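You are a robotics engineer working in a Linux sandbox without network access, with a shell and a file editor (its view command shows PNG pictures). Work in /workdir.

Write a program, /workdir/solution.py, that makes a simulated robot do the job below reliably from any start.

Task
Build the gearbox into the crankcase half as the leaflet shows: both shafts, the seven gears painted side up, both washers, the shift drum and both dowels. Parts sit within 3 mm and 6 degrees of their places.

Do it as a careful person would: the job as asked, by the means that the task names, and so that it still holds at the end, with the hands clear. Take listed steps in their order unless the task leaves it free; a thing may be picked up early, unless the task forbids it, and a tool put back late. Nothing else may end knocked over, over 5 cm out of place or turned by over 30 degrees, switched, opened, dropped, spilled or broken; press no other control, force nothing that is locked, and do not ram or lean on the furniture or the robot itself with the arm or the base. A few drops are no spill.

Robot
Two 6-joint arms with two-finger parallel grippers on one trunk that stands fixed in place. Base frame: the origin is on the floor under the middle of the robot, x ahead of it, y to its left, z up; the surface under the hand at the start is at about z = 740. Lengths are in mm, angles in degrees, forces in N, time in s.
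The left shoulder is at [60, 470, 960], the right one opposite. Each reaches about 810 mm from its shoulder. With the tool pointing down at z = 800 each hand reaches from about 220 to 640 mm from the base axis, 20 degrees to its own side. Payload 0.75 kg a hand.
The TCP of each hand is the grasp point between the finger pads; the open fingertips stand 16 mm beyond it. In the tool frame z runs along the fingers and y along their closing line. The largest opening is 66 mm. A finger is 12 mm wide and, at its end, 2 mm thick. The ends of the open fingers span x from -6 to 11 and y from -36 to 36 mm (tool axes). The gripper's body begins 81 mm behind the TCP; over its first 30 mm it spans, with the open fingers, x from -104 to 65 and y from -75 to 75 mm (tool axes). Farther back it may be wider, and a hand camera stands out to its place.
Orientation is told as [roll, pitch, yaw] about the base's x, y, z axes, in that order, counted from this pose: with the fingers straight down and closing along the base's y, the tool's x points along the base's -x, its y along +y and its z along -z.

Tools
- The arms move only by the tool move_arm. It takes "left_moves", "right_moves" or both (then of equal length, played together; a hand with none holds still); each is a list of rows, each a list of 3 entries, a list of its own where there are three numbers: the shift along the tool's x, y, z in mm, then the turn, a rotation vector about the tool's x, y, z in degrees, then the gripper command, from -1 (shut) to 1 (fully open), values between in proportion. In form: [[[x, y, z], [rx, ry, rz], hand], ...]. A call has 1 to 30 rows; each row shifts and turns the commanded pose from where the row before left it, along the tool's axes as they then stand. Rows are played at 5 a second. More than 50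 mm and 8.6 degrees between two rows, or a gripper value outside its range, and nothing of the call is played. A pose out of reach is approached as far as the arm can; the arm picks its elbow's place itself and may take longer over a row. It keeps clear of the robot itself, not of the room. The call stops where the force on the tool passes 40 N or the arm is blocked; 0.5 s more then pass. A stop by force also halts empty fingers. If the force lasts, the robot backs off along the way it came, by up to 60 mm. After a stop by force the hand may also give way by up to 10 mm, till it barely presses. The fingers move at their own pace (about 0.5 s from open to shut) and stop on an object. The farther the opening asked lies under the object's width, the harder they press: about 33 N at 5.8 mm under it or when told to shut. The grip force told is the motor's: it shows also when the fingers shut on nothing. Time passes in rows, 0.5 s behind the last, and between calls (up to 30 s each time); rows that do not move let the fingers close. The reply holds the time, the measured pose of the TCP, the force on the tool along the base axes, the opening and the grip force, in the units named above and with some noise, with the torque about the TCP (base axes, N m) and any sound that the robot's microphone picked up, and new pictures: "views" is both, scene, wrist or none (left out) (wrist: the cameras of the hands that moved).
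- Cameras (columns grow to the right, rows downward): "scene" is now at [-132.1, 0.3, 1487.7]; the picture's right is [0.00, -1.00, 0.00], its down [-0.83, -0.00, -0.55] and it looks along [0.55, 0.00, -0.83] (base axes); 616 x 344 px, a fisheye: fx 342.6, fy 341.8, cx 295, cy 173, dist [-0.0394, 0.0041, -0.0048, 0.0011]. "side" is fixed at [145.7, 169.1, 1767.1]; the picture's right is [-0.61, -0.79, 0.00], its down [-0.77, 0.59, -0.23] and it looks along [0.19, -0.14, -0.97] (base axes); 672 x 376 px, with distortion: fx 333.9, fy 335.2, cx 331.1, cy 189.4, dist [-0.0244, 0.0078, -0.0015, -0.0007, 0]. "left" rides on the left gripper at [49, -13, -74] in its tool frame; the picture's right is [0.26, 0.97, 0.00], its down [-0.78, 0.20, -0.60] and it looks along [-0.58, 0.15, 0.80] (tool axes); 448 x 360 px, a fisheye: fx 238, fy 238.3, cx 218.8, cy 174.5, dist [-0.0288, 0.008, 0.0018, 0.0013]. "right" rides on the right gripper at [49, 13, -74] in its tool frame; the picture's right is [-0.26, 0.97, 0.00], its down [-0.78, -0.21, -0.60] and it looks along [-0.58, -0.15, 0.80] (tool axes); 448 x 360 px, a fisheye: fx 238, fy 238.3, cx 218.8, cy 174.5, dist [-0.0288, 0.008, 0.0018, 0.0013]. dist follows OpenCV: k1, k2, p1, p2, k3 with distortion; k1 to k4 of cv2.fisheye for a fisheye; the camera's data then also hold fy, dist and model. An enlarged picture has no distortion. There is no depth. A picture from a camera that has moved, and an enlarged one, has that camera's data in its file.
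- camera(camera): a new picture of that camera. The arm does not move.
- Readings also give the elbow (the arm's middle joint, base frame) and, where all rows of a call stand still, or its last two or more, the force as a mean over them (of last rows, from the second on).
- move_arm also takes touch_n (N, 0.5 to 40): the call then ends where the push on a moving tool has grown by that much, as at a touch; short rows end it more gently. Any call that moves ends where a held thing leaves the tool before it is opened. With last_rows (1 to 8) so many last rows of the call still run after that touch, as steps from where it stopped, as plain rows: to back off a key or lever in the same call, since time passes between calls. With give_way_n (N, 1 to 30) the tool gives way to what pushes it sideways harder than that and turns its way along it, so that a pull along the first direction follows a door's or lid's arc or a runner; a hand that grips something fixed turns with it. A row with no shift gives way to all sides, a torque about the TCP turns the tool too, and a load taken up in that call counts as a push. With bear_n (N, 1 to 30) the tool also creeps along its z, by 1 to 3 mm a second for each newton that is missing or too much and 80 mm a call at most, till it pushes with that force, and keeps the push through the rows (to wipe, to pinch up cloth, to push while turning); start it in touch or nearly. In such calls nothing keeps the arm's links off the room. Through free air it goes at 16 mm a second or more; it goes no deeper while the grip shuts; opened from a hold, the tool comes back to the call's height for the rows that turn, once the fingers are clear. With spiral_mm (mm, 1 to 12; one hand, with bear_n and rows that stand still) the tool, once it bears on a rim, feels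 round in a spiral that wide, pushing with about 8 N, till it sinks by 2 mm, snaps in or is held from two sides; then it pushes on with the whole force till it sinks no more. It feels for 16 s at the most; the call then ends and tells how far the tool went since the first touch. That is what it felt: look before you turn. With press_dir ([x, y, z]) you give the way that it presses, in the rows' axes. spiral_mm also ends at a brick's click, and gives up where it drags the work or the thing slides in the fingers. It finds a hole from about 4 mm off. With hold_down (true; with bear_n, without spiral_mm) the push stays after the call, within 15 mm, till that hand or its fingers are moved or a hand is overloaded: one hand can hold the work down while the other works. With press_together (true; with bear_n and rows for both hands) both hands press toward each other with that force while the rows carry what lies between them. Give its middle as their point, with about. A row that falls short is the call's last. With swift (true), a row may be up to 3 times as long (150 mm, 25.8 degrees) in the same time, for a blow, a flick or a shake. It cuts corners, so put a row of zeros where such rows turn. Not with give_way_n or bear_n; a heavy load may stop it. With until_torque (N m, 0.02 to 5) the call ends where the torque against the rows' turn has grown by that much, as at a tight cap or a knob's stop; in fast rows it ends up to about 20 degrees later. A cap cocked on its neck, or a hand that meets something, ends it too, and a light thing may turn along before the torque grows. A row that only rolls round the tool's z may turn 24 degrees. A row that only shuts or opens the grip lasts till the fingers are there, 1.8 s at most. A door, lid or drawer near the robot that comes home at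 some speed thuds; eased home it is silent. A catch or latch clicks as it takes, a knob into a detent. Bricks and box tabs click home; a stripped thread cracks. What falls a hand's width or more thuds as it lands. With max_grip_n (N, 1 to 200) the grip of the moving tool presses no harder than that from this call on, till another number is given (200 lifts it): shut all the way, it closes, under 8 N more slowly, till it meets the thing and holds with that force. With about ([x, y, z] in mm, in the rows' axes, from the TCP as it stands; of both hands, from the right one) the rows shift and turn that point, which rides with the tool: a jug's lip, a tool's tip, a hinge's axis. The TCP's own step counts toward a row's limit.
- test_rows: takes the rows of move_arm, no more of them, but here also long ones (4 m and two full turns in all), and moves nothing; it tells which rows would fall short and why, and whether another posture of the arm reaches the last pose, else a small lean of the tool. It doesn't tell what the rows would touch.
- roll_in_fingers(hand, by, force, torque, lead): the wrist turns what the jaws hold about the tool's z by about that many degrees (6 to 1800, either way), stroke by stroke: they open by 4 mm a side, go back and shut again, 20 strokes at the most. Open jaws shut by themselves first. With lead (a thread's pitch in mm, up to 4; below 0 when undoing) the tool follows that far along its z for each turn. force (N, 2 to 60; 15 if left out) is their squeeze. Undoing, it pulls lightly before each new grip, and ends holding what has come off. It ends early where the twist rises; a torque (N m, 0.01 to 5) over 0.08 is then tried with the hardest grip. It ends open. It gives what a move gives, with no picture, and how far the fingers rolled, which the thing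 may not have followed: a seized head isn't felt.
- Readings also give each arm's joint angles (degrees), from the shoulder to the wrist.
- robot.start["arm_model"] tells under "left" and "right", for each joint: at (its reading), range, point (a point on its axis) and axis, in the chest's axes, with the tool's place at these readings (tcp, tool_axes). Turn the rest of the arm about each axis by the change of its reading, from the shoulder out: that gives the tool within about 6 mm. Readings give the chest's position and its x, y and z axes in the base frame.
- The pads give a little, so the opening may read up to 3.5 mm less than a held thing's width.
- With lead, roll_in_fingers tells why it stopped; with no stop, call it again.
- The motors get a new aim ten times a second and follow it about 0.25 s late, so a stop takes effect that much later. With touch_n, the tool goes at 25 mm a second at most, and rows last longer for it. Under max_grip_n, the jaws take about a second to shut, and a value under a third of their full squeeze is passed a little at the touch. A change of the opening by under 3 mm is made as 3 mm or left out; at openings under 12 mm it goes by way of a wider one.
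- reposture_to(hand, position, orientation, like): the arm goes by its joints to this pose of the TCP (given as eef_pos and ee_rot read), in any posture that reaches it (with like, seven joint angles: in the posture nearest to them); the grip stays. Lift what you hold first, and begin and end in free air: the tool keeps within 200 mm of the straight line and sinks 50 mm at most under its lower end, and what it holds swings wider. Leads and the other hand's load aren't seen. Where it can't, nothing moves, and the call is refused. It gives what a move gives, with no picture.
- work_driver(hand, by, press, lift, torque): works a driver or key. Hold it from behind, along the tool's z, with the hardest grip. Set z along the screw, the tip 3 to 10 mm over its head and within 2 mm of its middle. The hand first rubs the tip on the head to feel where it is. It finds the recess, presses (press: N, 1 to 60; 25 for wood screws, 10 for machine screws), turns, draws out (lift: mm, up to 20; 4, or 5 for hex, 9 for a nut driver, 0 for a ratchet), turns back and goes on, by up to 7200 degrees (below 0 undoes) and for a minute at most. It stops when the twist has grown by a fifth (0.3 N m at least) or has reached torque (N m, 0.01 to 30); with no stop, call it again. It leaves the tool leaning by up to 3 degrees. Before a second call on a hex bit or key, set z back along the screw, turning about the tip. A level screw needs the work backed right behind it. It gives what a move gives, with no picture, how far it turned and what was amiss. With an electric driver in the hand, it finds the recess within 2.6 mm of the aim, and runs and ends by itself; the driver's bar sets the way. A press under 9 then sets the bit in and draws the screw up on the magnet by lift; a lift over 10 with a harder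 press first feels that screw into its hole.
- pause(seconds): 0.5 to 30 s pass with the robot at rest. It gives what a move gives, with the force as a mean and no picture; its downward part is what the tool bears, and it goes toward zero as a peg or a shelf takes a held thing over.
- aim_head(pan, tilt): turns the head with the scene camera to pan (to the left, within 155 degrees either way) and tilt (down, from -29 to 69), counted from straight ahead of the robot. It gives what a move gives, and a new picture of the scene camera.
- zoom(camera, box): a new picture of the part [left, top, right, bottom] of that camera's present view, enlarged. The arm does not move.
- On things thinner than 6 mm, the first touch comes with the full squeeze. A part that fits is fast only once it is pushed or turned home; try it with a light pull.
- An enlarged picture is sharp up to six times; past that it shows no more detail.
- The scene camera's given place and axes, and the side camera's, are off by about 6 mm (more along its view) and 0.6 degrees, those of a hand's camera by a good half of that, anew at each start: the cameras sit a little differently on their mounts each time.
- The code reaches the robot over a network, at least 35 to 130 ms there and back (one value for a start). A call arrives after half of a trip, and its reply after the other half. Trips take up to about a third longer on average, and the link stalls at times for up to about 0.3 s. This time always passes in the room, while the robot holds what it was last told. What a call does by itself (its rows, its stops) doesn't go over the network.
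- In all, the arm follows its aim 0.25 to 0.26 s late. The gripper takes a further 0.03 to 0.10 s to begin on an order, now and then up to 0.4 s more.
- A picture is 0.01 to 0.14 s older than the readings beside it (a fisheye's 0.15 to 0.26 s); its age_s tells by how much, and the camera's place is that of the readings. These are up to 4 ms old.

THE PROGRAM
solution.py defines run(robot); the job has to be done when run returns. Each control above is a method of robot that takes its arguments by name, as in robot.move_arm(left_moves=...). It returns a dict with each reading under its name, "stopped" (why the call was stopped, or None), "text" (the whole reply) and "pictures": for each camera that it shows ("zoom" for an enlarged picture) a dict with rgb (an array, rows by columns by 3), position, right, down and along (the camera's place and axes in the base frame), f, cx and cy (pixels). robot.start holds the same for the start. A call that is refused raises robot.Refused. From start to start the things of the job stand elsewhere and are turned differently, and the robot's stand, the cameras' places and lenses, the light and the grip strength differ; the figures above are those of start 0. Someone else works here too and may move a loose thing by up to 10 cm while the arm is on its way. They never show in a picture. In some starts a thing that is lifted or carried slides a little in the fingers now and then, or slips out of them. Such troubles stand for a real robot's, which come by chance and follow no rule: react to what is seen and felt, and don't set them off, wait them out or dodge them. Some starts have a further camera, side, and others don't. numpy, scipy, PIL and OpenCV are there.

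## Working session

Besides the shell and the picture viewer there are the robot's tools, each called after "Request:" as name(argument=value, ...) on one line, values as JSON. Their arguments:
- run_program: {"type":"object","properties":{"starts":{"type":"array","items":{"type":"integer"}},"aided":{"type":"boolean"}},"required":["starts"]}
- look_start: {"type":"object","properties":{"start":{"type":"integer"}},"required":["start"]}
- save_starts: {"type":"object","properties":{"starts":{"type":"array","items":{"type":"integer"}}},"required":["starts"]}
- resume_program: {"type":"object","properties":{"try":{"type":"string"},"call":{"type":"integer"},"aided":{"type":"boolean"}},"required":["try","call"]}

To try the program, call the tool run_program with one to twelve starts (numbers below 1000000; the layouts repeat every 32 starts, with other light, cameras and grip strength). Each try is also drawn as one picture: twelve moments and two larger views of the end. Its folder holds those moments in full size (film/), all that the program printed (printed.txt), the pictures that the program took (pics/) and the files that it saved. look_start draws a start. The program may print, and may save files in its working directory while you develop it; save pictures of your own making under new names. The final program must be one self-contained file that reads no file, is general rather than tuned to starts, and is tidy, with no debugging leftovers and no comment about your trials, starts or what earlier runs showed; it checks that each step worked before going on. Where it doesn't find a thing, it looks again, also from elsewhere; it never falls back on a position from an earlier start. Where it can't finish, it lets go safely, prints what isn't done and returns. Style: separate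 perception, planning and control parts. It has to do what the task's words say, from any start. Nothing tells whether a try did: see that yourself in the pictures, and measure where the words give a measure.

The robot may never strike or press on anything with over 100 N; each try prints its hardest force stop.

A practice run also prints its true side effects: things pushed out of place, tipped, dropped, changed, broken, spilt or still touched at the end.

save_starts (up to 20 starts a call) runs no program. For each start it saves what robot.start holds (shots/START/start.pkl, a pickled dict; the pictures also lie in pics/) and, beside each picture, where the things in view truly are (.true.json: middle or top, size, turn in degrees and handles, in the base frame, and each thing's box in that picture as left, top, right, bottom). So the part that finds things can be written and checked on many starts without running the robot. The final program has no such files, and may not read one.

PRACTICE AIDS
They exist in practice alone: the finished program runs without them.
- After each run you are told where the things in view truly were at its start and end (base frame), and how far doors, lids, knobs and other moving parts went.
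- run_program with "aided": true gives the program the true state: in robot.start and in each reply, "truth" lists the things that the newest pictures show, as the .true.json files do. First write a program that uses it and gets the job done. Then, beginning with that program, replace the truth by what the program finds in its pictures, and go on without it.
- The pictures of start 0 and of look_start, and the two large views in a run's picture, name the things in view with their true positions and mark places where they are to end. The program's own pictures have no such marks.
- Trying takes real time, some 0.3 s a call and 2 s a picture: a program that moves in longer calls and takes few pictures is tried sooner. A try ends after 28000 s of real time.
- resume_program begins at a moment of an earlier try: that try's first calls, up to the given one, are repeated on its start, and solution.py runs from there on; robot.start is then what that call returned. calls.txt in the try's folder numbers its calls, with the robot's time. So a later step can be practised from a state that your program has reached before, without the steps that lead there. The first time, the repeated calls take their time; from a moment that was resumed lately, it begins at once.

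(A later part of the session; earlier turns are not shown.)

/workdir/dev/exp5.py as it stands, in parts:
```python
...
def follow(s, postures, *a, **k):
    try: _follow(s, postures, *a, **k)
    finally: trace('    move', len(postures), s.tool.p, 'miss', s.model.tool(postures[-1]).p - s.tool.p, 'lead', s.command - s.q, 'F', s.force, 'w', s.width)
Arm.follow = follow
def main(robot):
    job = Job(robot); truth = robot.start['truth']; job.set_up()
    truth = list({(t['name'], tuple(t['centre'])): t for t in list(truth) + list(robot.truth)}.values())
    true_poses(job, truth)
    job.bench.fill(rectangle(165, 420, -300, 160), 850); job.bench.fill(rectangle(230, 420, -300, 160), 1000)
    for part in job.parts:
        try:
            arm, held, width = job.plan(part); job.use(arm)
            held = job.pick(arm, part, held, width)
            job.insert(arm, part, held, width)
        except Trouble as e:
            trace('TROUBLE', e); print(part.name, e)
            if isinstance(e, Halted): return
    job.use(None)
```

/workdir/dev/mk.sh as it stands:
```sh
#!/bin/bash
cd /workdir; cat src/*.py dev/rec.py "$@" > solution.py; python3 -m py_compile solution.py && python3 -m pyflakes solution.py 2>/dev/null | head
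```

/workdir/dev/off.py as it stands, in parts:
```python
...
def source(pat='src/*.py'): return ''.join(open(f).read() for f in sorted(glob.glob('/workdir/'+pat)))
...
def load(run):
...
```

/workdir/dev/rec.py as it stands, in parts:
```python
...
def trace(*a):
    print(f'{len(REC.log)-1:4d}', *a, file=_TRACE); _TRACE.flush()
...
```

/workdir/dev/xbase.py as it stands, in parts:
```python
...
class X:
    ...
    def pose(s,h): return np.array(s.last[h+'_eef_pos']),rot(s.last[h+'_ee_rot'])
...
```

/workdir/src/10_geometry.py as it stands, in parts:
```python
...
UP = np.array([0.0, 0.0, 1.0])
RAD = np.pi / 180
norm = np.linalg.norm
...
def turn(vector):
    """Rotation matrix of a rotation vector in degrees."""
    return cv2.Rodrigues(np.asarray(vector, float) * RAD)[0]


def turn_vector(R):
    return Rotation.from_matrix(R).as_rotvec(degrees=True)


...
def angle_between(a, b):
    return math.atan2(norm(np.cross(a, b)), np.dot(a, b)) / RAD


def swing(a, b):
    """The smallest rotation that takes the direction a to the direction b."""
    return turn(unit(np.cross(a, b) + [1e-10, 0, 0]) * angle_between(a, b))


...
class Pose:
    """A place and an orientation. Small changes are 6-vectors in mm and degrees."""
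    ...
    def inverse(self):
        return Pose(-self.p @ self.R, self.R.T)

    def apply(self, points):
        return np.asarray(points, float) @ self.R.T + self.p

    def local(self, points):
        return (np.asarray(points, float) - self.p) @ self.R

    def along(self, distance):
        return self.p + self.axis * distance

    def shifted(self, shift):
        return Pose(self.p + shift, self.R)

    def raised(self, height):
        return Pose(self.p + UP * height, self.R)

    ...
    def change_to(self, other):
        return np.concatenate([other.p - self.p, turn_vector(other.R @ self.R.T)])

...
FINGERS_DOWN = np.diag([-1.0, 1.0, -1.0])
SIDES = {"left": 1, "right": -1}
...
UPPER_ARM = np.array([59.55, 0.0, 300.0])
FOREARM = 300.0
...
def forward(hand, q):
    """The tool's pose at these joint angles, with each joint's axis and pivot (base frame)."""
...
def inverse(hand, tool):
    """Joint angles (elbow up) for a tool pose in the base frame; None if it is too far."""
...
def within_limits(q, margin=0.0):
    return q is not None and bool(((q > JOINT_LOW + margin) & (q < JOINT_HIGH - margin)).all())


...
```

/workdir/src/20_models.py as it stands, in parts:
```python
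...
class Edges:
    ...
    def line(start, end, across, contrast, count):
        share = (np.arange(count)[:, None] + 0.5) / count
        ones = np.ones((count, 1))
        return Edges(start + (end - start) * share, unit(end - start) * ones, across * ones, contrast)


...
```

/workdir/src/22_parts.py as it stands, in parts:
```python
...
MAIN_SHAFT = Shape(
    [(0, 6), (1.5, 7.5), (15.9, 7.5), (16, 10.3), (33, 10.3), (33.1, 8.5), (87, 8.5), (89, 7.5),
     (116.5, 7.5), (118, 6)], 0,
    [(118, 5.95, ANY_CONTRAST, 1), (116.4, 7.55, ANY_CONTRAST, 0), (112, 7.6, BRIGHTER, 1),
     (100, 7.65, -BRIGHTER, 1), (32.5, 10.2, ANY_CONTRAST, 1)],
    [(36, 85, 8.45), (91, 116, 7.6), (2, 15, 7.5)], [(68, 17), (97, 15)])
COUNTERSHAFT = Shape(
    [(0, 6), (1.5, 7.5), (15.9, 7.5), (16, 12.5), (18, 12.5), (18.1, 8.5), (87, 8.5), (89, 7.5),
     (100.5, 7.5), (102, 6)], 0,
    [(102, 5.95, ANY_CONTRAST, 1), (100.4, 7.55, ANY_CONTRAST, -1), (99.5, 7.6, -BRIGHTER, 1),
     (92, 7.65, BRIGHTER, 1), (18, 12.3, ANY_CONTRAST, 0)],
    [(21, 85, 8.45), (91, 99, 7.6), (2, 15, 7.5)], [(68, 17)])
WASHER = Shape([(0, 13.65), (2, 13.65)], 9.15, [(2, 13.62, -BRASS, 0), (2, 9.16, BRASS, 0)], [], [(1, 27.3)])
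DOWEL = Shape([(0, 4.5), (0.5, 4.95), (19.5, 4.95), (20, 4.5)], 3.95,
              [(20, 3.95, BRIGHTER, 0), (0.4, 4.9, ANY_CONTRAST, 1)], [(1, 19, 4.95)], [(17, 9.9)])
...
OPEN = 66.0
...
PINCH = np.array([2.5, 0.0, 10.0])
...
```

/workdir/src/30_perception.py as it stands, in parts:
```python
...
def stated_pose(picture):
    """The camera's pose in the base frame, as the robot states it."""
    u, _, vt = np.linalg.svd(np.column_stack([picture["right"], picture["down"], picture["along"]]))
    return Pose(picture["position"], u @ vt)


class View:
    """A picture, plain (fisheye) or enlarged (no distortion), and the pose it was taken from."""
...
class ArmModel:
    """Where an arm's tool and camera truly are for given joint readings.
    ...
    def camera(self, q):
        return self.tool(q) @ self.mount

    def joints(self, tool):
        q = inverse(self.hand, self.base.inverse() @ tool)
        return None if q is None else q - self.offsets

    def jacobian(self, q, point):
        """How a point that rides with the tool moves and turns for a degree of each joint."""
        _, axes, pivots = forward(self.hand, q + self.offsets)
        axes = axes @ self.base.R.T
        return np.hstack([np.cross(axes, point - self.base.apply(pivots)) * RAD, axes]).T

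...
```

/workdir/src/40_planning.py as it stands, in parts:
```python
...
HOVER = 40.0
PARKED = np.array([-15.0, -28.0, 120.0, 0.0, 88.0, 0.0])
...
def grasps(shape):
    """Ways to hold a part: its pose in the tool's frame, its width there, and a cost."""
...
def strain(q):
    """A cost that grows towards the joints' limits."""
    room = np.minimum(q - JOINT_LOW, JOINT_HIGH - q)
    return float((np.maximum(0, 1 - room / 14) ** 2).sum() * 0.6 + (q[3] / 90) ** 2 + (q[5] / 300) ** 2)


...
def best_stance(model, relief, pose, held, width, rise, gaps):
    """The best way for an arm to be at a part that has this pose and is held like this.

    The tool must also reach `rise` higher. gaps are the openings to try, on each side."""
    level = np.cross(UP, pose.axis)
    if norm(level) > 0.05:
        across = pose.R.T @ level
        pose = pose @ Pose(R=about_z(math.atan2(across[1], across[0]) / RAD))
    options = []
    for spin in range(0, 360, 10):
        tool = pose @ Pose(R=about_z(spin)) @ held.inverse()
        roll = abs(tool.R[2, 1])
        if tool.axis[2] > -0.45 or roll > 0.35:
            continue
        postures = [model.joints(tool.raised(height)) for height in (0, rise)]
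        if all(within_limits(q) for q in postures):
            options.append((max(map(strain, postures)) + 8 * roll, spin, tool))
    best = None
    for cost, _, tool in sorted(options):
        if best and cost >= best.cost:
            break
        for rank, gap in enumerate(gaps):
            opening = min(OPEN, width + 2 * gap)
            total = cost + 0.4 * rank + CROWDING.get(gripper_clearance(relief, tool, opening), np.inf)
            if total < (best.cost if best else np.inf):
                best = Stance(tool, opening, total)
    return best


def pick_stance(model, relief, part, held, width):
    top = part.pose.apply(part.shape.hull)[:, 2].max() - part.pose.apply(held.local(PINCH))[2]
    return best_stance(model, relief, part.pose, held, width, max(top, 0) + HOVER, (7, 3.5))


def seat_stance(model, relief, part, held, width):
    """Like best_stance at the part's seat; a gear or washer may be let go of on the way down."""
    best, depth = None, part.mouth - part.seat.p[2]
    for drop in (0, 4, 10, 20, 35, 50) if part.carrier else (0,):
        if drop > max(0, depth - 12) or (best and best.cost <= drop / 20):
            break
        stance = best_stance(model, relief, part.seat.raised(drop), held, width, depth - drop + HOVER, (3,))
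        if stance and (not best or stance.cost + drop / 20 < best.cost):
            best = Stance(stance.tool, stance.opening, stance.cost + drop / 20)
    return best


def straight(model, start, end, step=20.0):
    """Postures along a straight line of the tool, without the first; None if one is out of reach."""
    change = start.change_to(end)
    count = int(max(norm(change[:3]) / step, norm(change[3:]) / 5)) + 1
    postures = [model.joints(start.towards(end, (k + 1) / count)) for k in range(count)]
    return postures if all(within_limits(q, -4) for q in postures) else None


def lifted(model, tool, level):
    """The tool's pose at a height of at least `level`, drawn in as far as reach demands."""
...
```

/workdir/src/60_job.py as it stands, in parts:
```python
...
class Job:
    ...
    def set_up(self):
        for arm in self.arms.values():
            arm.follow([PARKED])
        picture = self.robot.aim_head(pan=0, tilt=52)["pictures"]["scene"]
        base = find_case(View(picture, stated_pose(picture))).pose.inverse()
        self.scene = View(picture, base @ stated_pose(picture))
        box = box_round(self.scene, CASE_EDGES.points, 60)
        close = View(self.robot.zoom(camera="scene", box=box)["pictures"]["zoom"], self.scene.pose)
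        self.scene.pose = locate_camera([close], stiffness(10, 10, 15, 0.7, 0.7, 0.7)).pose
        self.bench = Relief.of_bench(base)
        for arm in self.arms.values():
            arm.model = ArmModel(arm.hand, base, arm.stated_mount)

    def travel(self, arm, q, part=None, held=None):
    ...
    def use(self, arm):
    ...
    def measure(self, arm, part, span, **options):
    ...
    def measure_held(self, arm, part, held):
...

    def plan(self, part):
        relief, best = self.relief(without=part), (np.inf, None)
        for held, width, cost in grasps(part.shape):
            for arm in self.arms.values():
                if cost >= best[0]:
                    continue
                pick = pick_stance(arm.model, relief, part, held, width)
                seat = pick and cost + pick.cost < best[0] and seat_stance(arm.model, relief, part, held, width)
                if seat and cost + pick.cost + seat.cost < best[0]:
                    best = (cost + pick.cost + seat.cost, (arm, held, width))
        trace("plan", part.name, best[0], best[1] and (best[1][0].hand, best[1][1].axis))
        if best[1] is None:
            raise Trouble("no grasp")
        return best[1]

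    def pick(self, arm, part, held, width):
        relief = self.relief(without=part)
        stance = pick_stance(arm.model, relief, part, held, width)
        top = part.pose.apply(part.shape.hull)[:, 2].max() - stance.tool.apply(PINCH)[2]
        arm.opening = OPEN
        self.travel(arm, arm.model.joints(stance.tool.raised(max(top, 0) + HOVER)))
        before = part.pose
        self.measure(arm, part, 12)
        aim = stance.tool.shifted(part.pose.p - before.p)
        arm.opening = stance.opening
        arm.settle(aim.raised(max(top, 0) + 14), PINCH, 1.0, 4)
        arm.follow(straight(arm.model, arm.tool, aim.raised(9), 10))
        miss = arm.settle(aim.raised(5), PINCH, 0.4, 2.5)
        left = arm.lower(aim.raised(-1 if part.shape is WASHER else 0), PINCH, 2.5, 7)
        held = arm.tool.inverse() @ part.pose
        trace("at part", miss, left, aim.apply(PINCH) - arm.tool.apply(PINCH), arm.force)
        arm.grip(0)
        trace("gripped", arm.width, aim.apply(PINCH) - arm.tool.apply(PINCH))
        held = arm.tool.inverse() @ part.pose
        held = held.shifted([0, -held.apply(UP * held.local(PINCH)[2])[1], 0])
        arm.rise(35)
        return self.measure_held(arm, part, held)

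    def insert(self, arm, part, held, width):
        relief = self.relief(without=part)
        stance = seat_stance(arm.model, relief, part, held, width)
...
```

```bash
cd /workdir; cat > dev/j7.py <<'EOF'
import sys; sys.path.insert(0,'/workdir/dev')
from off import *
exec(source('src/[01]*.py'))
def rd(r,h):
    R=Rotation.from_euler("xyz", r[h+"_ee_rot"], degrees=True).as_matrix()
    return Pose(r[h+"_eef_pos"],R@FINGERS_DOWN)
rows=[]
for run in sys.argv[1:]:
  log,notes=load(run)
  for h in SIDES:
    cmd=rd(log[0][2],h); pq=inverse(h,cmd)
    for i,(n,k,r) in enumerate(log):
        if n=='move_arm' and h+'_moves' in k:
            cs=[inverse(h,cmd)]
            for s,t,g in k[h+'_moves']: cmd=cmd@Pose(s,turn(t)); cs.append(inverse(h,cmd))
            if r['stopped']: break
            q=inverse(h,rd(r,h)); d=np.diff(cs,axis=0); d=d[np.abs(d).max(1)>1e-3]
            if len(d)>=3 and np.abs(q-pq).max()>3:
                reach=305.85*np.sin((q[1]+11.2)*RAD)+300*np.sin((q[1]+q[2])*RAD)
                print(run,h[0],i,'reach %.0f'%reach,'q',q[1:3],'last',d[-2:].sum(0)[[0,1,2,4]],'lead',(cs[-1]-q),'w',r[h+'_width'])
            pq=q
EOF
python3 dev/j7.py 007 008 | cut -c1-170
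```

```text
007 l 1 reach 216 q [-27.02 119.32] last [-9.44 -9.28  8.82  0.32] lead [ 0.65 -0.98  0.68 -0.8  -0.01  0.78] w 66.0
007 l 5 reach 503 q [31.61 68.6 ] last [ 7.15  8.61 -7.37 -2.66] lead [-0.04  0.62 -0.21  0.1  -0.41 -0.03] w 66.0
007 l 7 reach 511 q [33.71 66.5 ] last [-0.85  0.48 -0.45 -0.03] lead [-0.17  0.67 -0.14 -0.16 -0.22 -0.15] w 66.0
007 l 9 reach 504 q [33.71 72.69] last [ 1.81 -0.51  1.47 -3.19] lead [ 0.2  -1.6   0.27  0.06 -0.18 -0.09] w 66.0
007 l 11 reach 352 q [  3.97 111.06] last [-0.32 -4.89  6.41 -3.21] lead [-0.27 -1.17  0.39  0.44 -0.33 -0.29] w 66.0
007 l 13 reach 531 q [38.   47.47] last [  0.37   6.49 -11.65  10.62] lead [ 0.02  0.5  -0.1   0.16 -0.22  0.01] w 66.0
007 l 15 reach 533 q [39.17 58.43] last [-1.37  0.26  2.59 -6.19] lead [-0.14  0.51  0.61  0.   -0.87  0.14] w 66.0
007 l 17 reach 457 q [25.57 88.66] last [ 1.83 -2.27  4.31 -4.89] lead [ 0.07 -1.77  0.54  0.32 -0.58 -0.27] w 66.0
007 l 19 reach 463 q [28.16 88.16] last [-8.42  1.28 -0.39  7.87] lead [-0.33  0.77 -0.53 -0.44  0.4  -0.28] w 66.0
007 l 31 reach 357 q [ 12.26 115.96] last [ 7.18 -8.16 13.37 -5.22] lead [ 0.4  -1.08  0.39  0.07 -0.23 -0.05] w 66.0
007 l 43 reach 476 q [30.33 84.25] last [  7.38   7.44 -12.28   4.84] lead [ 0.29  1.02 -0.92  0.04  0.44  0.09] w 66.0
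007 l 48 reach 518 q [34.86 62.85] last [ -5.85   2.06 -10.27   3.22] lead [ 0.04  0.48  0.01  0.01 -0.45  0.15] w 66.0
007 l 122 reach 389 q [  9.21 100.48] last [ -2.88 -11.29  15.07   0.22] lead [-0.46 -2.37 -0.04  0.02  0.37 -0.36] w 66.0
007 l 123 reach 218 q [-26.69 119.84] last [-11.07  -8.71   4.92   3.87] lead [-0.79 -1.35  0.16  0.46 -0.1  -0.47] w 66.0
007 r 2 reach 215 q [-27.24 119.76] last [-11.32  -9.02  10.04  -1.2 ] lead [ 0.53 -0.76  0.24 -0.7   0.12  0.65] w 66.0
007 r 124 reach 484 q [27.62 75.67] last [ 7.46  8.6  -6.82 -3.32] lead [ 0.17  0.28  0.03 -0.01 -0.71  0.07] w 66.0
007 r 126 reach 487 q [28.64 75.6 ] last [-1.1   0.25 -0.05 -0.04] lead [-0.17  0.52 -0.13  0.05  0.    0.25] w 66.0
007 r 128 reach 473 q [27.83 82.72] last [ 2.26 -0.85  2.17 -4.42] lead [ 0.16 -1.63  0.36  0.19 -0.23  0.01] w 66.0
007 r 130 reach 323 q [ -1.2  117.01] last [-0.44 -4.73  5.72 -2.64] lead [-0.1  -0.97  0.36  0.4  -0.37 -0.52] w 66.0
007 r 132 reach 501 q [29.85 61.42] last [ 0.43  5.39 -9.33  8.95] lead [ 0.15  0.32 -0.04  0.13 -0.09 -0.38] w 66.0
007 r 134 reach 506 q [32.84 69.53] last [-1.78  0.85  2.5  -7.64] lead [-0.24  0.3   0.61  0.24 -0.4  -0.39] w 66.0
007 r 136 reach 423 q [19.61 97.68] last [ 2.44 -2.73  5.04 -5.95] lead [ 0.05 -1.48  0.18  0.72 -0.03 -0.28] w 66.0
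007 r 138 reach 496 q [31.29 73.78] last [-9.6   3.9  -7.01 13.13] lead [-0.17  0.49 -0.45 -0.29  0.05  0.27] w 66.0
007 r 142 reach 366 q [ 12.63 113.6 ] last [ -1.31  -8.21  16.26 -22.03] lead [-0.09 -1.36  0.37 -1.06 -0.27  0.91] w 66.0
007 r 146 reach 431 q [19.33 93.96] last [ 1.36  2.17 -5.12  9.19] lead [ 0.13  0.6  -0.44 -0.36  0.17  0.57] w 66.0
007 r 150 reach 432 q [19.45 93.81] last [-1.14 -0.2   0.17  2.54] lead [ 0.01 -0.33  0.38 -0.54  0.18  0.32] w 66.0
007 r 154 reach 298 q [  1.79 128.34] last [ -1.6   -7.28  13.74 -20.45] lead [-0.16 -0.88  0.21 -0.78 -0.25  0.4 ] w 66.0
007 r 158 reach 362 q [  7.82 111.18] last [ 1.58  1.89 -4.46  8.81] lead [ 0.1   0.63 -0.46 -0.4   0.2   0.24] w 66.0
007 r 162 reach 323 q [  4.24 122.09] last [ 4.97 -0.9   2.1   0.59] lead [ 0.06 -0.72  0.17  0.32  0.23 -0.35] w 66.0
007 r 167 reach 261 q [ -6.35 134.85] last [-13.6   -5.31   6.53  -1.15] lead [-0.24 -0.76  0.47 -0.21 -0.34  0.16] w 66.0
007 r 177 reach 340 q [  6.37 117.87] last [ -8.44   8.61 -10.9    2.33] lead [-0.19  1.16 -0.91 -0.43  0.4   0.39] w 66.0
007 r 182 reach 375 q [ 23.96 114.51] last [ 1.26  1.22 -0.2  -0.4 ] lead [ 0.17  0.61 -0.3   0.32 -0.22  0.1 ] w 66.0
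007 r 187 reach 376 q [ 24.12 114.24] last [0. 0. 0. 0.] lead [ 0.04  0.45 -0.03  0.12  0.12 -0.23] w 66.0
007 r 188 reach 376 q [ 24.14 114.29] last [0. 0. 0. 0.] lead [ 0.03  0.44 -0.07  0.33  0.16 -0.42] w 66.0
007 r 192 reach 376 q [ 24.21 114.17] last [0. 0. 0. 0.] lead [ 0.05  0.37  0.04  0.21 -0.07  0.27] w 66.0
007 r 196 reach 360 q [  3.69 106.54] last [-0.13 -3.14 -1.14  3.04] lead [ 0.03 -1.06 -0.34 -0.8  -0.01  0.6 ] w 66.0
007 r 197 reach 214 q [-27.47 119.74] last [-11.01  -8.75   3.94   4.77] lead [ 0.11 -0.53  0.26 -0.7   0.26  0.63] w 66.0
008 l 1 reach 213 q [-27.64 119.98] last [-8.97 -6.26  5.89  0.22] lead [ 0.92 -0.88  0.1  -1.14  0.29  1.1 ] w 66.0
008 l 138 reach 550 q [43.7  42.65] last [ 7.82  8.55 -9.16  0.12] lead [ 0.32  0.53 -0.41  0.11 -0.03  0.06] w 66.0
008 l 140 reach 423 q [22.08 99.47] last [ 1.86 -1.68  4.08 -2.96] lead [ 0.12 -1.44  0.25  0.07 -0.33  0.04] w 66.0
008 l 143 reach 539 q [40.54 55.18] last [-7.45  3.43 -7.52  4.78] lead [ 0.04  0.5  -0.29 -0.03 -0.14 -0.18] w 66.0
008 l 145 reach 574 q [52.38 37.95] last [ 4.19 -1.14  3.58 -2.4 ] lead [ 0.04 -1.42  0.71  0.03 -0.59  0.21] w 66.0
008 l 147 reach 479 q [28.44 80.7 ] last [-2.74 -1.62  2.85 -1.58] lead [-0.   -1.87  0.66  0.15 -0.52  0.34] w 66.0
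008 l 148 reach 419 q [18.34 98.34] last [-2.74 -1.62  2.85 -1.58] lead [ 0.14 -1.49  0.09 -0.33 -0.35  0.51] w 66.0
008 l 150 reach 540 q [40.92 43.61] last [ 6.12  3.55 -7.97  5.17] lead [ 0.06  0.83 -0.86  0.08  0.28 -0.14] w 66.0
008 l 152 reach 568 q [49.93 39.81] last [-4.77  0.96 -0.32  0.49] lead [ 0.04  0.37  0.24 -0.05 -0.2   0.27] w 66.0
008 l 154 reach 516 q [43.78 73.94] last [ 0.43 -0.84  3.52 -2.16] lead [ 0.29 -1.96  0.47 -0.58 -0.31  0.25] w 66.0
008 l 165 reach 518 q [46.28 73.48] last [ 0.   -1.45 -0.18  1.63] lead [ 0.22 -2.33 -0.41 -0.57  0.24  0.6 ] w 54.6
008 r 2 reach 212 q [-27.89 120.17] last [-10.06  -5.63   6.19  -0.75] lead [ 0.75 -0.63 -0.09 -1.06  0.18  0.93] w 66.0
008 r 5 reach 581 q [55.84 30.75] last [  6.46  10.58 -11.21   1.31] lead [ 0.04  0.33 -0.34  0.09  0.32  0.06] w 66.0
008 r 7 reach 374 q [ 13.28 111.14] last [ 2.74 -3.1   5.65 -3.44] lead [ 0.12 -1.71  0.73  0.1  -0.69 -0.59] w 66.0
008 r 10 reach 439 q [22.54 93.55] last [-2.64  1.03 -1.71  1.16] lead [-0.2   0.53 -0.22  0.15  0.05  0.25] w 66.0
008 r 11 reach 487 q [31.11 79.49] last [-2.64  1.03 -1.71  1.16] lead [-0.13  0.18  0.18  0.07 -0.26  0.02] w 66.0
008 r 13 reach 375 q [  9.13 107.32] last [ 2.49 -2.21  2.59 -3.78] lead [ 0.12 -1.3   0.3  -0.16 -0.02 -0.17] w 66.0
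008 r 15 reach 501 q [35.17 76.08] last [ 2.59  2.12 -2.42  3.52] lead [ 0.18  0.11  0.03 -0.02 -0.09 -0.31] w 66.0
008 r 17 reach 513 q [34.34 66.92] last [-7.7  -0.37 -1.59 -0.06] lead [-0.14 -1.69 -0.47  0.15 -0.04  0.03] w 66.0
008 r 19 reach 562 q [48.54 33.83] last [ 3.95  1.52 -3.07  2.27] lead [ 0.02  0.24 -0.07  0.25  0.15  0.48] w 66.0
008 r 21 reach 517 q [35.33 65.53] last [-10.88  -4.     8.4   -5.92] lead [-0.06 -2.16  1.14 -0.31 -0.54 -0.11] w 66.0
008 r 29 reach 517 q [40.48 71.95] last [ 0.02  1.43  1.11 -2.67] lead [ 0.08  0.1   1.31 -0.25 -1.04  0.03] w 31.0
008 r 35 reach 514 q [38.85 72.66] last [-0.01 -1.08 -0.88  1.96] lead [-0.02 -2.48  0.07 -0.32 -0.22  0.17] w 16.1
008 r 38 reach 575 q [52.97 36.17] last [ 2.71  0.27  0.39 -2.75] lead [ 0.07 -1.6   1.05  0.03 -0.69 -0.01] w 16.1
008 r 80 reach 580 q [56.91 23.87] last [-0.    1.24 -5.42  4.17] lead [-0.07 -0.58  1.58  0.08 -0.94 -0.34] w 23.2
008 r 84 reach 416 q [17.42 98.63] last [ -6.75 -11.68  21.39 -12.8 ] lead [-0.08 -1.41  0.51 -0.57 -0.51  0.39] w 66.0
008 r 91 reach 424 q [ 24.93 100.79] last [ 0.05  2.04  0.98 -3.05] lead [ 0.04  0.45  0.57 -0.7  -0.34  0.33] w 31.0
008 r 97 reach 421 q [ 22.85 100.89] last [-0.01 -1.45 -0.76  2.21] lead [-0.12 -1.95 -0.23 -0.69 -0.03  0.25] w 16.0
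008 r 100 reach 539 q [41.84 59.24] last [ 2.27  3.34 -2.81  0.03] lead [-0.    0.01  0.56  0.2  -0.74 -0.5 ] w 16.0
008 r 133 reach 536 q [40.23 58.44] last [-0.   -0.65 -1.65  2.3 ] lead [-0.08 -2.33  0.39  0.18 -0.29 -0.27] w 23.2
008 r 137 reach 205 q [-29.29 120.66] last [-7.98 -8.44  7.69  1.07] lead [ 1.04 -0.6  -0.12 -1.1   0.29  1.25] w 65.6
```

```bash
cd /workdir; cat > src/50_control.py <<'EOF'
# ======================================================================================
# Control
# ======================================================================================

class Trouble(Exception):
    """A step did not work out."""


class Halted(Trouble):
    """The robot ended a move before its last row."""


class Arm:
    """One arm. It brings the true tool where it is wanted, though the joints are soft and stick.

    A joint rests at its command less a lead: its sag, its friction against the way it moves,
    and a bias, which is measured in free air."""

    def __init__(self, robot, hand):
        self.robot, self.hand = robot, hand
        self.take(robot.start)
        self.command, self.bias, self.side = self.q, np.zeros(6), np.zeros(6)
        self.opening = OPEN
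        self.stated_mount = self.reading.inverse() @ stated_pose(robot.start["pictures"][hand])
        self.model = ArmModel(hand, Pose(), self.stated_mount)

    def take(self, reply):
        R = Rotation.from_euler("xyz", reply[self.hand + "_ee_rot"], degrees=True).as_matrix()
        self.reading = Pose(reply[self.hand + "_eef_pos"], R @ FINGERS_DOWN)
        self.q = inverse(self.hand, self.reading)
        self.angles = list(reply[self.hand + "_joint angles"])
        self.width = reply[self.hand + "_width"]

    @property
    def tool(self):
        return self.model.tool(self.q)

    def lead(self, q, side):
        reach = UPPER_ARM[2] * math.sin((q[1] + 11) * RAD) + FOREARM * math.sin((q[1] + q[2]) * RAD)
        sag = np.array([0, 0.2 - 0.0017 * reach, 0, 0, -0.1, 0])
        friction = np.array([0.12, 0.0022 * reach, 0.17, 0.1, 0.13, 0.15])
        return self.bias + sag + side * friction

    def anchor(self):
        """Makes the present pose the commanded one, for where the robot has chosen its own."""
        turn_angles = Rotation.from_matrix(self.reading.R @ FINGERS_DOWN).as_euler("xyz", degrees=True)
        self.command, self.side = self.q, np.zeros(6)
        try:
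            self.take(self.robot.reposture_to(hand=self.hand, position=self.reading.p.tolist(),
                                              orientation=turn_angles.tolist(), like=self.angles))
        except self.robot.Refused:
            pass

    def play_rows(self, steps, **options):
        grip = float(np.clip(2 * self.opening / OPEN - 1, -1, 1))
        rows = [[step.p.tolist(), turn_vector(step.R).tolist(), grip] for step in steps]
        reply = self.robot.move_arm(**{self.hand + "_moves": rows}, **options)
        self.take(reply)
        return reply

    def send(self, commands):
        """Commands these postures, one row each."""
        for first in range(0, len(commands), 30):
            batch = commands[first:first + 30]
            poses = [forward(self.hand, q)[0] for q in [self.command] + batch]
            reply = self.play_rows([a.inverse() @ b for a, b in zip(poses, poses[1:])])
            self.command = batch[-1]
            if reply["stopped"] or "out of reach" in reply["text"]:
                self.anchor()
                raise Halted(reply["stopped"] or "a pose was out of reach")

    def rows_between(self, start, end, pace):
        """Postures from one to another that lie near enough together to be rows."""
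        count = 1
        while True:
            postures = np.linspace(start, end, count + 1)
            poses = [forward(self.hand, q)[0] for q in postures]
            steps = np.array([a.change_to(b) for a, b in zip(poses, poses[1:])])
            excess = max(norm(steps[:, :3], axis=1).max() / pace, norm(steps[:, 3:], axis=1).max() / 8)
            if excess <= 1:
                return list(postures[1:])
            count = max(count + 1, int(count * excess))

    def follow(self, postures, pace=40.0, still=0, push=None):
        """Goes through these postures. Without a push on the commands it is taken to be in free air."""
        commands, before = [self.command], self.q
        extra = np.zeros(6) if push is None else push
        for q in postures:
            side = np.clip((q - before) / 0.04, -1, 1)
            if abs(side[1] - self.side[1]) > 0.7 and abs(side[1]) == 1:
                commands += self.rows_between(commands[-1], before + self.lead(before, side) + extra, 40)
            commands += self.rows_between(commands[-1], q + self.lead(q, side) + extra, pace)
            before, self.side = q, side
        self.send(commands[1:] + commands[-1:] * still)
        if push is None:
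            self.bias += 0.55 * np.abs(self.side) * np.clip(before - self.q, -1, 1)

    def correction(self, aim, point, height_matters, trifle=0.0):
        """The joints' change that brings a point of the tool to where the aim has it.

        The shoulder sticks most, so it is not raised by a trifle; the other joints make up for it."""
        tool = self.tool
        miss = np.concatenate([aim.apply(point) - tool.apply(point), turn_vector(aim.R @ tool.R.T)])
        miss[3:] *= np.clip(1 - 0.3 / (norm(miss[3:]) + 1e-6), 0, 1)
        weights = np.array([10, 10, height_matters, 2.5, 2.5, 1.0])
        J = self.model.jacobian(self.q, tool.apply(point)) * weights[:, None]
        damping = np.full(6, 0.3)
        move = np.linalg.solve(J.T @ J + np.diag(damping), J.T @ (miss * weights))
        if -trifle < move[1] < trifle / 3:
            damping[1] = 1e6
            move = np.linalg.solve(J.T @ J + np.diag(damping), J.T @ (miss * weights))
        return move

    def miss(self, aim, point):
        return aim.apply(point) - self.tool.apply(point)

    def settle(self, aim, point, sideways, height, rounds=8):
        """Brings a point of the tool to where the aim has it, in free air."""
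        for _ in range(rounds):
            miss = self.miss(aim, point)
            if norm(miss[:2]) < sideways and abs(miss[2]) < height and angle_between(aim.axis, self.tool.axis) < 1.0:
                break
            self.follow([self.q + self.correction(aim, point, 1.5 / height, 0.4)], pace=25)

    def slide(self, aim, point, step, limit):
        """Takes a point of the tool straight up or down to the aim, a step at a time.

        It gives up where the arm has given way by `limit`. Returns the height that is left."""
        way, push = np.sign(self.miss(aim, point)[2]), np.zeros(6)
        for _ in range(60):
            left = way * self.miss(aim, point)[2]
            J = self.model.jacobian(self.q, self.tool.apply(point))
            give = J @ push
            if left < 0.7 or way * give[2] >= limit:
                break
            push = np.linalg.solve(J.T @ J + 0.01 * np.eye(6), J.T @ (give * [0.7, 0.7, 1, 0.7, 0.7, 0.7]))
            wanted = self.q + self.correction(aim.raised(-way * max(0, left - step)), point, 4)
            self.follow([wanted], pace=8, push=push)
            push = push + 0.7 * (wanted - self.q)
        return way * self.miss(aim, point)[2]

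    def feel_in(self, width, force):
        """Lets the robot bear down and feel round for a hole."""
        reply = self.play_rows([Pose()], bear_n=force, spiral_mm=width, press_dir=(-UP @ self.tool.R).tolist())
        trace("felt", self.tool.p, [line for line in reply["text"].split("\n") if not line.startswith(("left", "right", "chest", "head"))])
        self.anchor()
        trace("anchored", self.tool.p)

    def ease(self):
        """Takes the push off."""
        self.follow([self.q], push=np.zeros(6))

    def go_straight(self, goal, pace=25.0):
        postures = straight(self.model, self.tool, goal, 12)
        if postures is None:
            raise Trouble("the way is out of reach")
        self.follow(postures, pace)

    def rise(self, height):
        self.go_straight(lifted(self.model, self.tool, self.tool.p[2] + height) or self.tool)

    def grip(self, opening):
        self.opening = opening
        self.send([self.command] * 2)

    def picture(self, box=None):
        """A view from the hand's camera, placed by the arm's model."""
        if box is None:
            picture = self.robot.camera(camera=self.hand)["pictures"][self.hand]
        else:
            picture = self.robot.zoom(camera=self.hand, box=box)["pictures"]["zoom"]
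        self.reading = stated_pose(picture) @ self.stated_mount.inverse()
        self.q = inverse(self.hand, self.reading)
        return View(picture, self.model.camera(self.q))


EOF
python3 - <<'EOF'
import re
p='/workdir/src/40_planning.py'; s=open(p).read()
s=s.replace('''    return float((np.maximum(0, 1 - room / 14) ** 2).sum() * 0.6 + (q[3] / 90) ** 2 + (q[5] / 300) ** 2)''','''    stretched = max(0, 52 - q[2]) / 22
    return float((np.maximum(0, 1 - room / 14) ** 2).sum() * 0.6 + stretched**2 + (q[3] / 90) ** 2 + (q[5] / 300) ** 2)''')
s=s.replace('''        if all(within_limits(q) for q in postures):
            options.append((max(map(strain, postures)) + 8 * roll, spin, tool))''','''        if all(within_limits(q, 2) for q in postures):
            options.append((np.mean([strain(q) for q in postures]) + 8 * roll, spin, tool))''')
s=s.replace("depth - drop + HOVER, (3,))","depth - drop + 25, (3,))")
open(p,'w').write(s)
p='/workdir/src/22_parts.py'; s=open(p).read()
s=s.replace("[(68, 17), (97, 15)])","[(47, 17), (62, 17), (78, 17)])").replace("(2, 15, 7.5)], [(68, 17)])","(2, 15, 7.5)], [(45, 17), (60, 17), (76, 17)])")
open(p,'w').write(s)
p='/workdir/src/60_job.py'; s=open(p).read()
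i=s.index("    def plan(self, part):")
s=s[:i]+'''    def plan(self, part):
        relief, best = self.relief(without=part), (np.inf, None)
        for held, width, cost in grasps(part.shape):
            for arm in self.arms.values():
                if cost >= best[0]:
                    continue
                pick = pick_stance(arm.model, relief, part, held, width)
                seat = pick and cost + pick.cost < best[0] and seat_stance(arm.model, relief, part, held, width)
                if seat and cost + pick.cost + seat.cost < best[0]:
                    best = (cost + pick.cost + seat.cost, (arm, held, width, pick, seat))
        trace("plan", part.name, best[0], best[1] and (best[1][0].hand, best[1][1].axis, best[1][1].p))
        if best[1] is None:
            raise Trouble("no grasp")
        return best[1]

    def pick(self, arm, part, stance):
        top = max(0, part.pose.apply(part.shape.hull)[:, 2].max() - stance.tool.apply(PINCH)[2])
        arm.opening = OPEN
        self.travel(arm, arm.model.joints(stance.tool.raised(top + HOVER)))
        before = part.pose
        self.measure(arm, part, 12)
        aim = stance.tool.shifted(part.pose.p - before.p)
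        arm.opening = stance.opening
        arm.settle(aim.raised(top + 16), PINCH, 1.8, 6)
        if top > 12:
            arm.go_straight(aim.raised(10))
        arm.settle(aim.raised(6), PINCH, 0.9, 4)
        left = arm.slide(aim.raised(-1.5 if part.shape is WASHER else 0), PINCH, 4, 6)
        trace("at part", left, arm.miss(aim, PINCH))
        arm.grip(0)
        trace("gripped", arm.width, arm.miss(aim, PINCH))
        held = arm.tool.inverse() @ part.pose
        held = held.shifted([0, -held.apply(UP * held.local(PINCH)[2])[1], 0])
        if part.shape in (MAIN_SHAFT, COUNTERSHAFT, DOWEL):
            arm.slide(arm.tool.raised(16 if part.shape is not DOWEL else 10), held.p, 4, 25)
        return held

    def insert(self, arm, part, held, nominal, stance):
        low = (stance.tool @ nominal).p[2]
        self.travel(arm, arm.model.joints(stance.tool.raised(part.mouth - low + 22)), part, held)
        held = self.measure_held(arm, part, held)
        target = part.seat.p.copy()
        if part.carrier:
            target[:2] = part.carrier.pose.along(part.carrier.shape.length)[:2]
        R = swing(stance.tool.R @ held.axis, UP) @ stance.tool.R
        aim = Pose(np.array([*target[:2], low]) - R @ held.p, R)
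        depth = part.mouth - low
        arm.settle(aim.raised(depth + 10), held.p, 2.0, 5)
        arm.settle(aim.raised(depth + 4), held.p, 0.7 if part.carrier else 0.45, 2.5)
        trace("over mouth", arm.miss(aim.raised(depth), held.p))
        left = arm.slide(aim.raised(max(0, depth - 6)), held.p, 3, 9)
        trace("entered", left, arm.miss(aim, held.p))
        if left > 2:
            arm.feel_in(3, 6)
            trace("after feeling", arm.miss(aim, held.p))
        if arm.miss(aim, held.p)[2] < -0.7:
            left = arm.slide(aim.raised(-1), held.p, 9, 14)
        trace("down", left, arm.miss(aim, held.p))
        arm.ease()
        arm.grip(stance.opening)
        part.pose = Pose([*target[:2], part.seat.p[2]])
        top = max(part.mouth, part.pose.along(part.shape.length)[2])
        arm.rise(top - arm.tool.apply(PINCH)[2] + 25)
        arm.grip(OPEN)
        self.measure(arm, part, 2, tilt=1, lift=3)
        trace("seat miss", part.pose.p - part.seat.p)


'''
s=s.replace('''        for arm in self.arms.values():
            arm.follow([PARKED])''','''        for arm in self.arms.values():
            arm.anchor()
            arm.follow([PARKED])''')
open(p,'w').write(s)
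p='/workdir/dev/exp5.py'; s=open(p).read()
s=s.replace("""            arm, held, width = job.plan(part); job.use(arm)
            held = job.pick(arm, part, held, width)
            job.insert(arm, part, held, width)""","""            arm, nominal, width, pick, seat = job.plan(part); job.use(arm)
            held = job.pick(arm, part, pick)
            job.insert(arm, part, held, nominal, seat)""").replace(", 'F', s.force, 'w', s.width","")
open(p,'w').write(s)
EOF
dev/mk.sh dev/exp5.py
```

```text
(no output)
```

Request:
run_program(starts=[0], aided=true)

```text
start 0: the program ran to its end; ended at 588 s after 488 calls; force stops 1, the hardest at 46 N; side effects: none; picture: runs/011_start0/film.png
truly, at the start (base frame, mm): main shaft middle [500.0, -205.0, 803.0], turned 90.0 degrees; countershaft middle [450.0, -255.0, 795.0], turned 90.0 degrees; red marked gear middle [456.0, 224.0, 748.0], turned 156.0 degrees; yellow marked gear middle [637.0, 203.0, 748.0], turned -73.0 degrees; green marked gear middle [419.0, 149.0, 748.0], turned -180.0 degrees; blue marked gear middle [269.0, -80.0, 748.0], turned -63.0 degrees; white marked gear middle [239.0, 162.0, 748.0], turned 0.0 degrees; orange marked gear middle [247.0, 27.0, 748.0], turned -61.0 degrees; purple marked gear middle [302.0, 195.0, 748.0], turned 158.0 degrees; thrust washer middle [282.0, -200.0, 748.0], turned 90.0 degrees; case dowel middle [282.0, -336.0, 750.0], turned 117.0 degrees; thrust washer middle [264.0, -293.0, 741.0], turned 56.0 degrees; case dowel middle [366.0, -306.0, 750.0], turned 103.0 degrees; shift drum middle [232.0, -195.0, 785.0], turned 158.0 degrees; yellow bullet plug middle [324.0, -386.0, 746.0], turned 0.0 degrees; red bullet plug middle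 [252.0, -386.0, 746.0], turned 0.0 degrees
truly, at the end (base frame, mm): main shaft middle [415.0, -16.0, 825.0], turned 110.0 degrees; countershaft middle [415.0, -55.0, 817.0], turned 160.0 degrees; red marked gear middle [415.0, -55.0, 792.0], turned 145.0 degrees; yellow marked gear middle [415.0, -55.0, 808.0], turned -104.0 degrees; green marked gear middle [415.0, -55.0, 823.0], turned -170.0 degrees; blue marked gear middle [415.0, -55.0, 838.0], turned -4.0 degrees; white marked gear middle [415.0, -16.0, 807.0], turned 90.0 degrees; orange marked gear middle [415.0, -16.0, 822.0], turned -141.0 degrees; purple marked gear middle [415.0, -16.0, 838.0], turned -172.0 degrees; thrust washer middle [415.0, -54.0, 846.0], turned -10.0 degrees; case dowel middle [282.0, -336.0, 750.0], turned 117.0 degrees; thrust washer middle [264.0, -293.0, 741.0], turned 56.0 degrees; case dowel middle [366.0, -306.0, 750.0], turned 103.0 degrees; shift drum middle [232.0, -195.0, 785.0], turned 158.0 degrees; red bullet plug middle [252.0, -386.0, 746.0], turned 0.0 degrees; yellow bullet plug middle [324.0, -386.0, 746.0], turned 0.0 degrees
main shaft's washer stopped in row 1 (right hand): the force on the tool passed its limit at 46 N (the readings are from after the stop); the commanded pose is now the measured one
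calls 489 real 552 cpu 22
```

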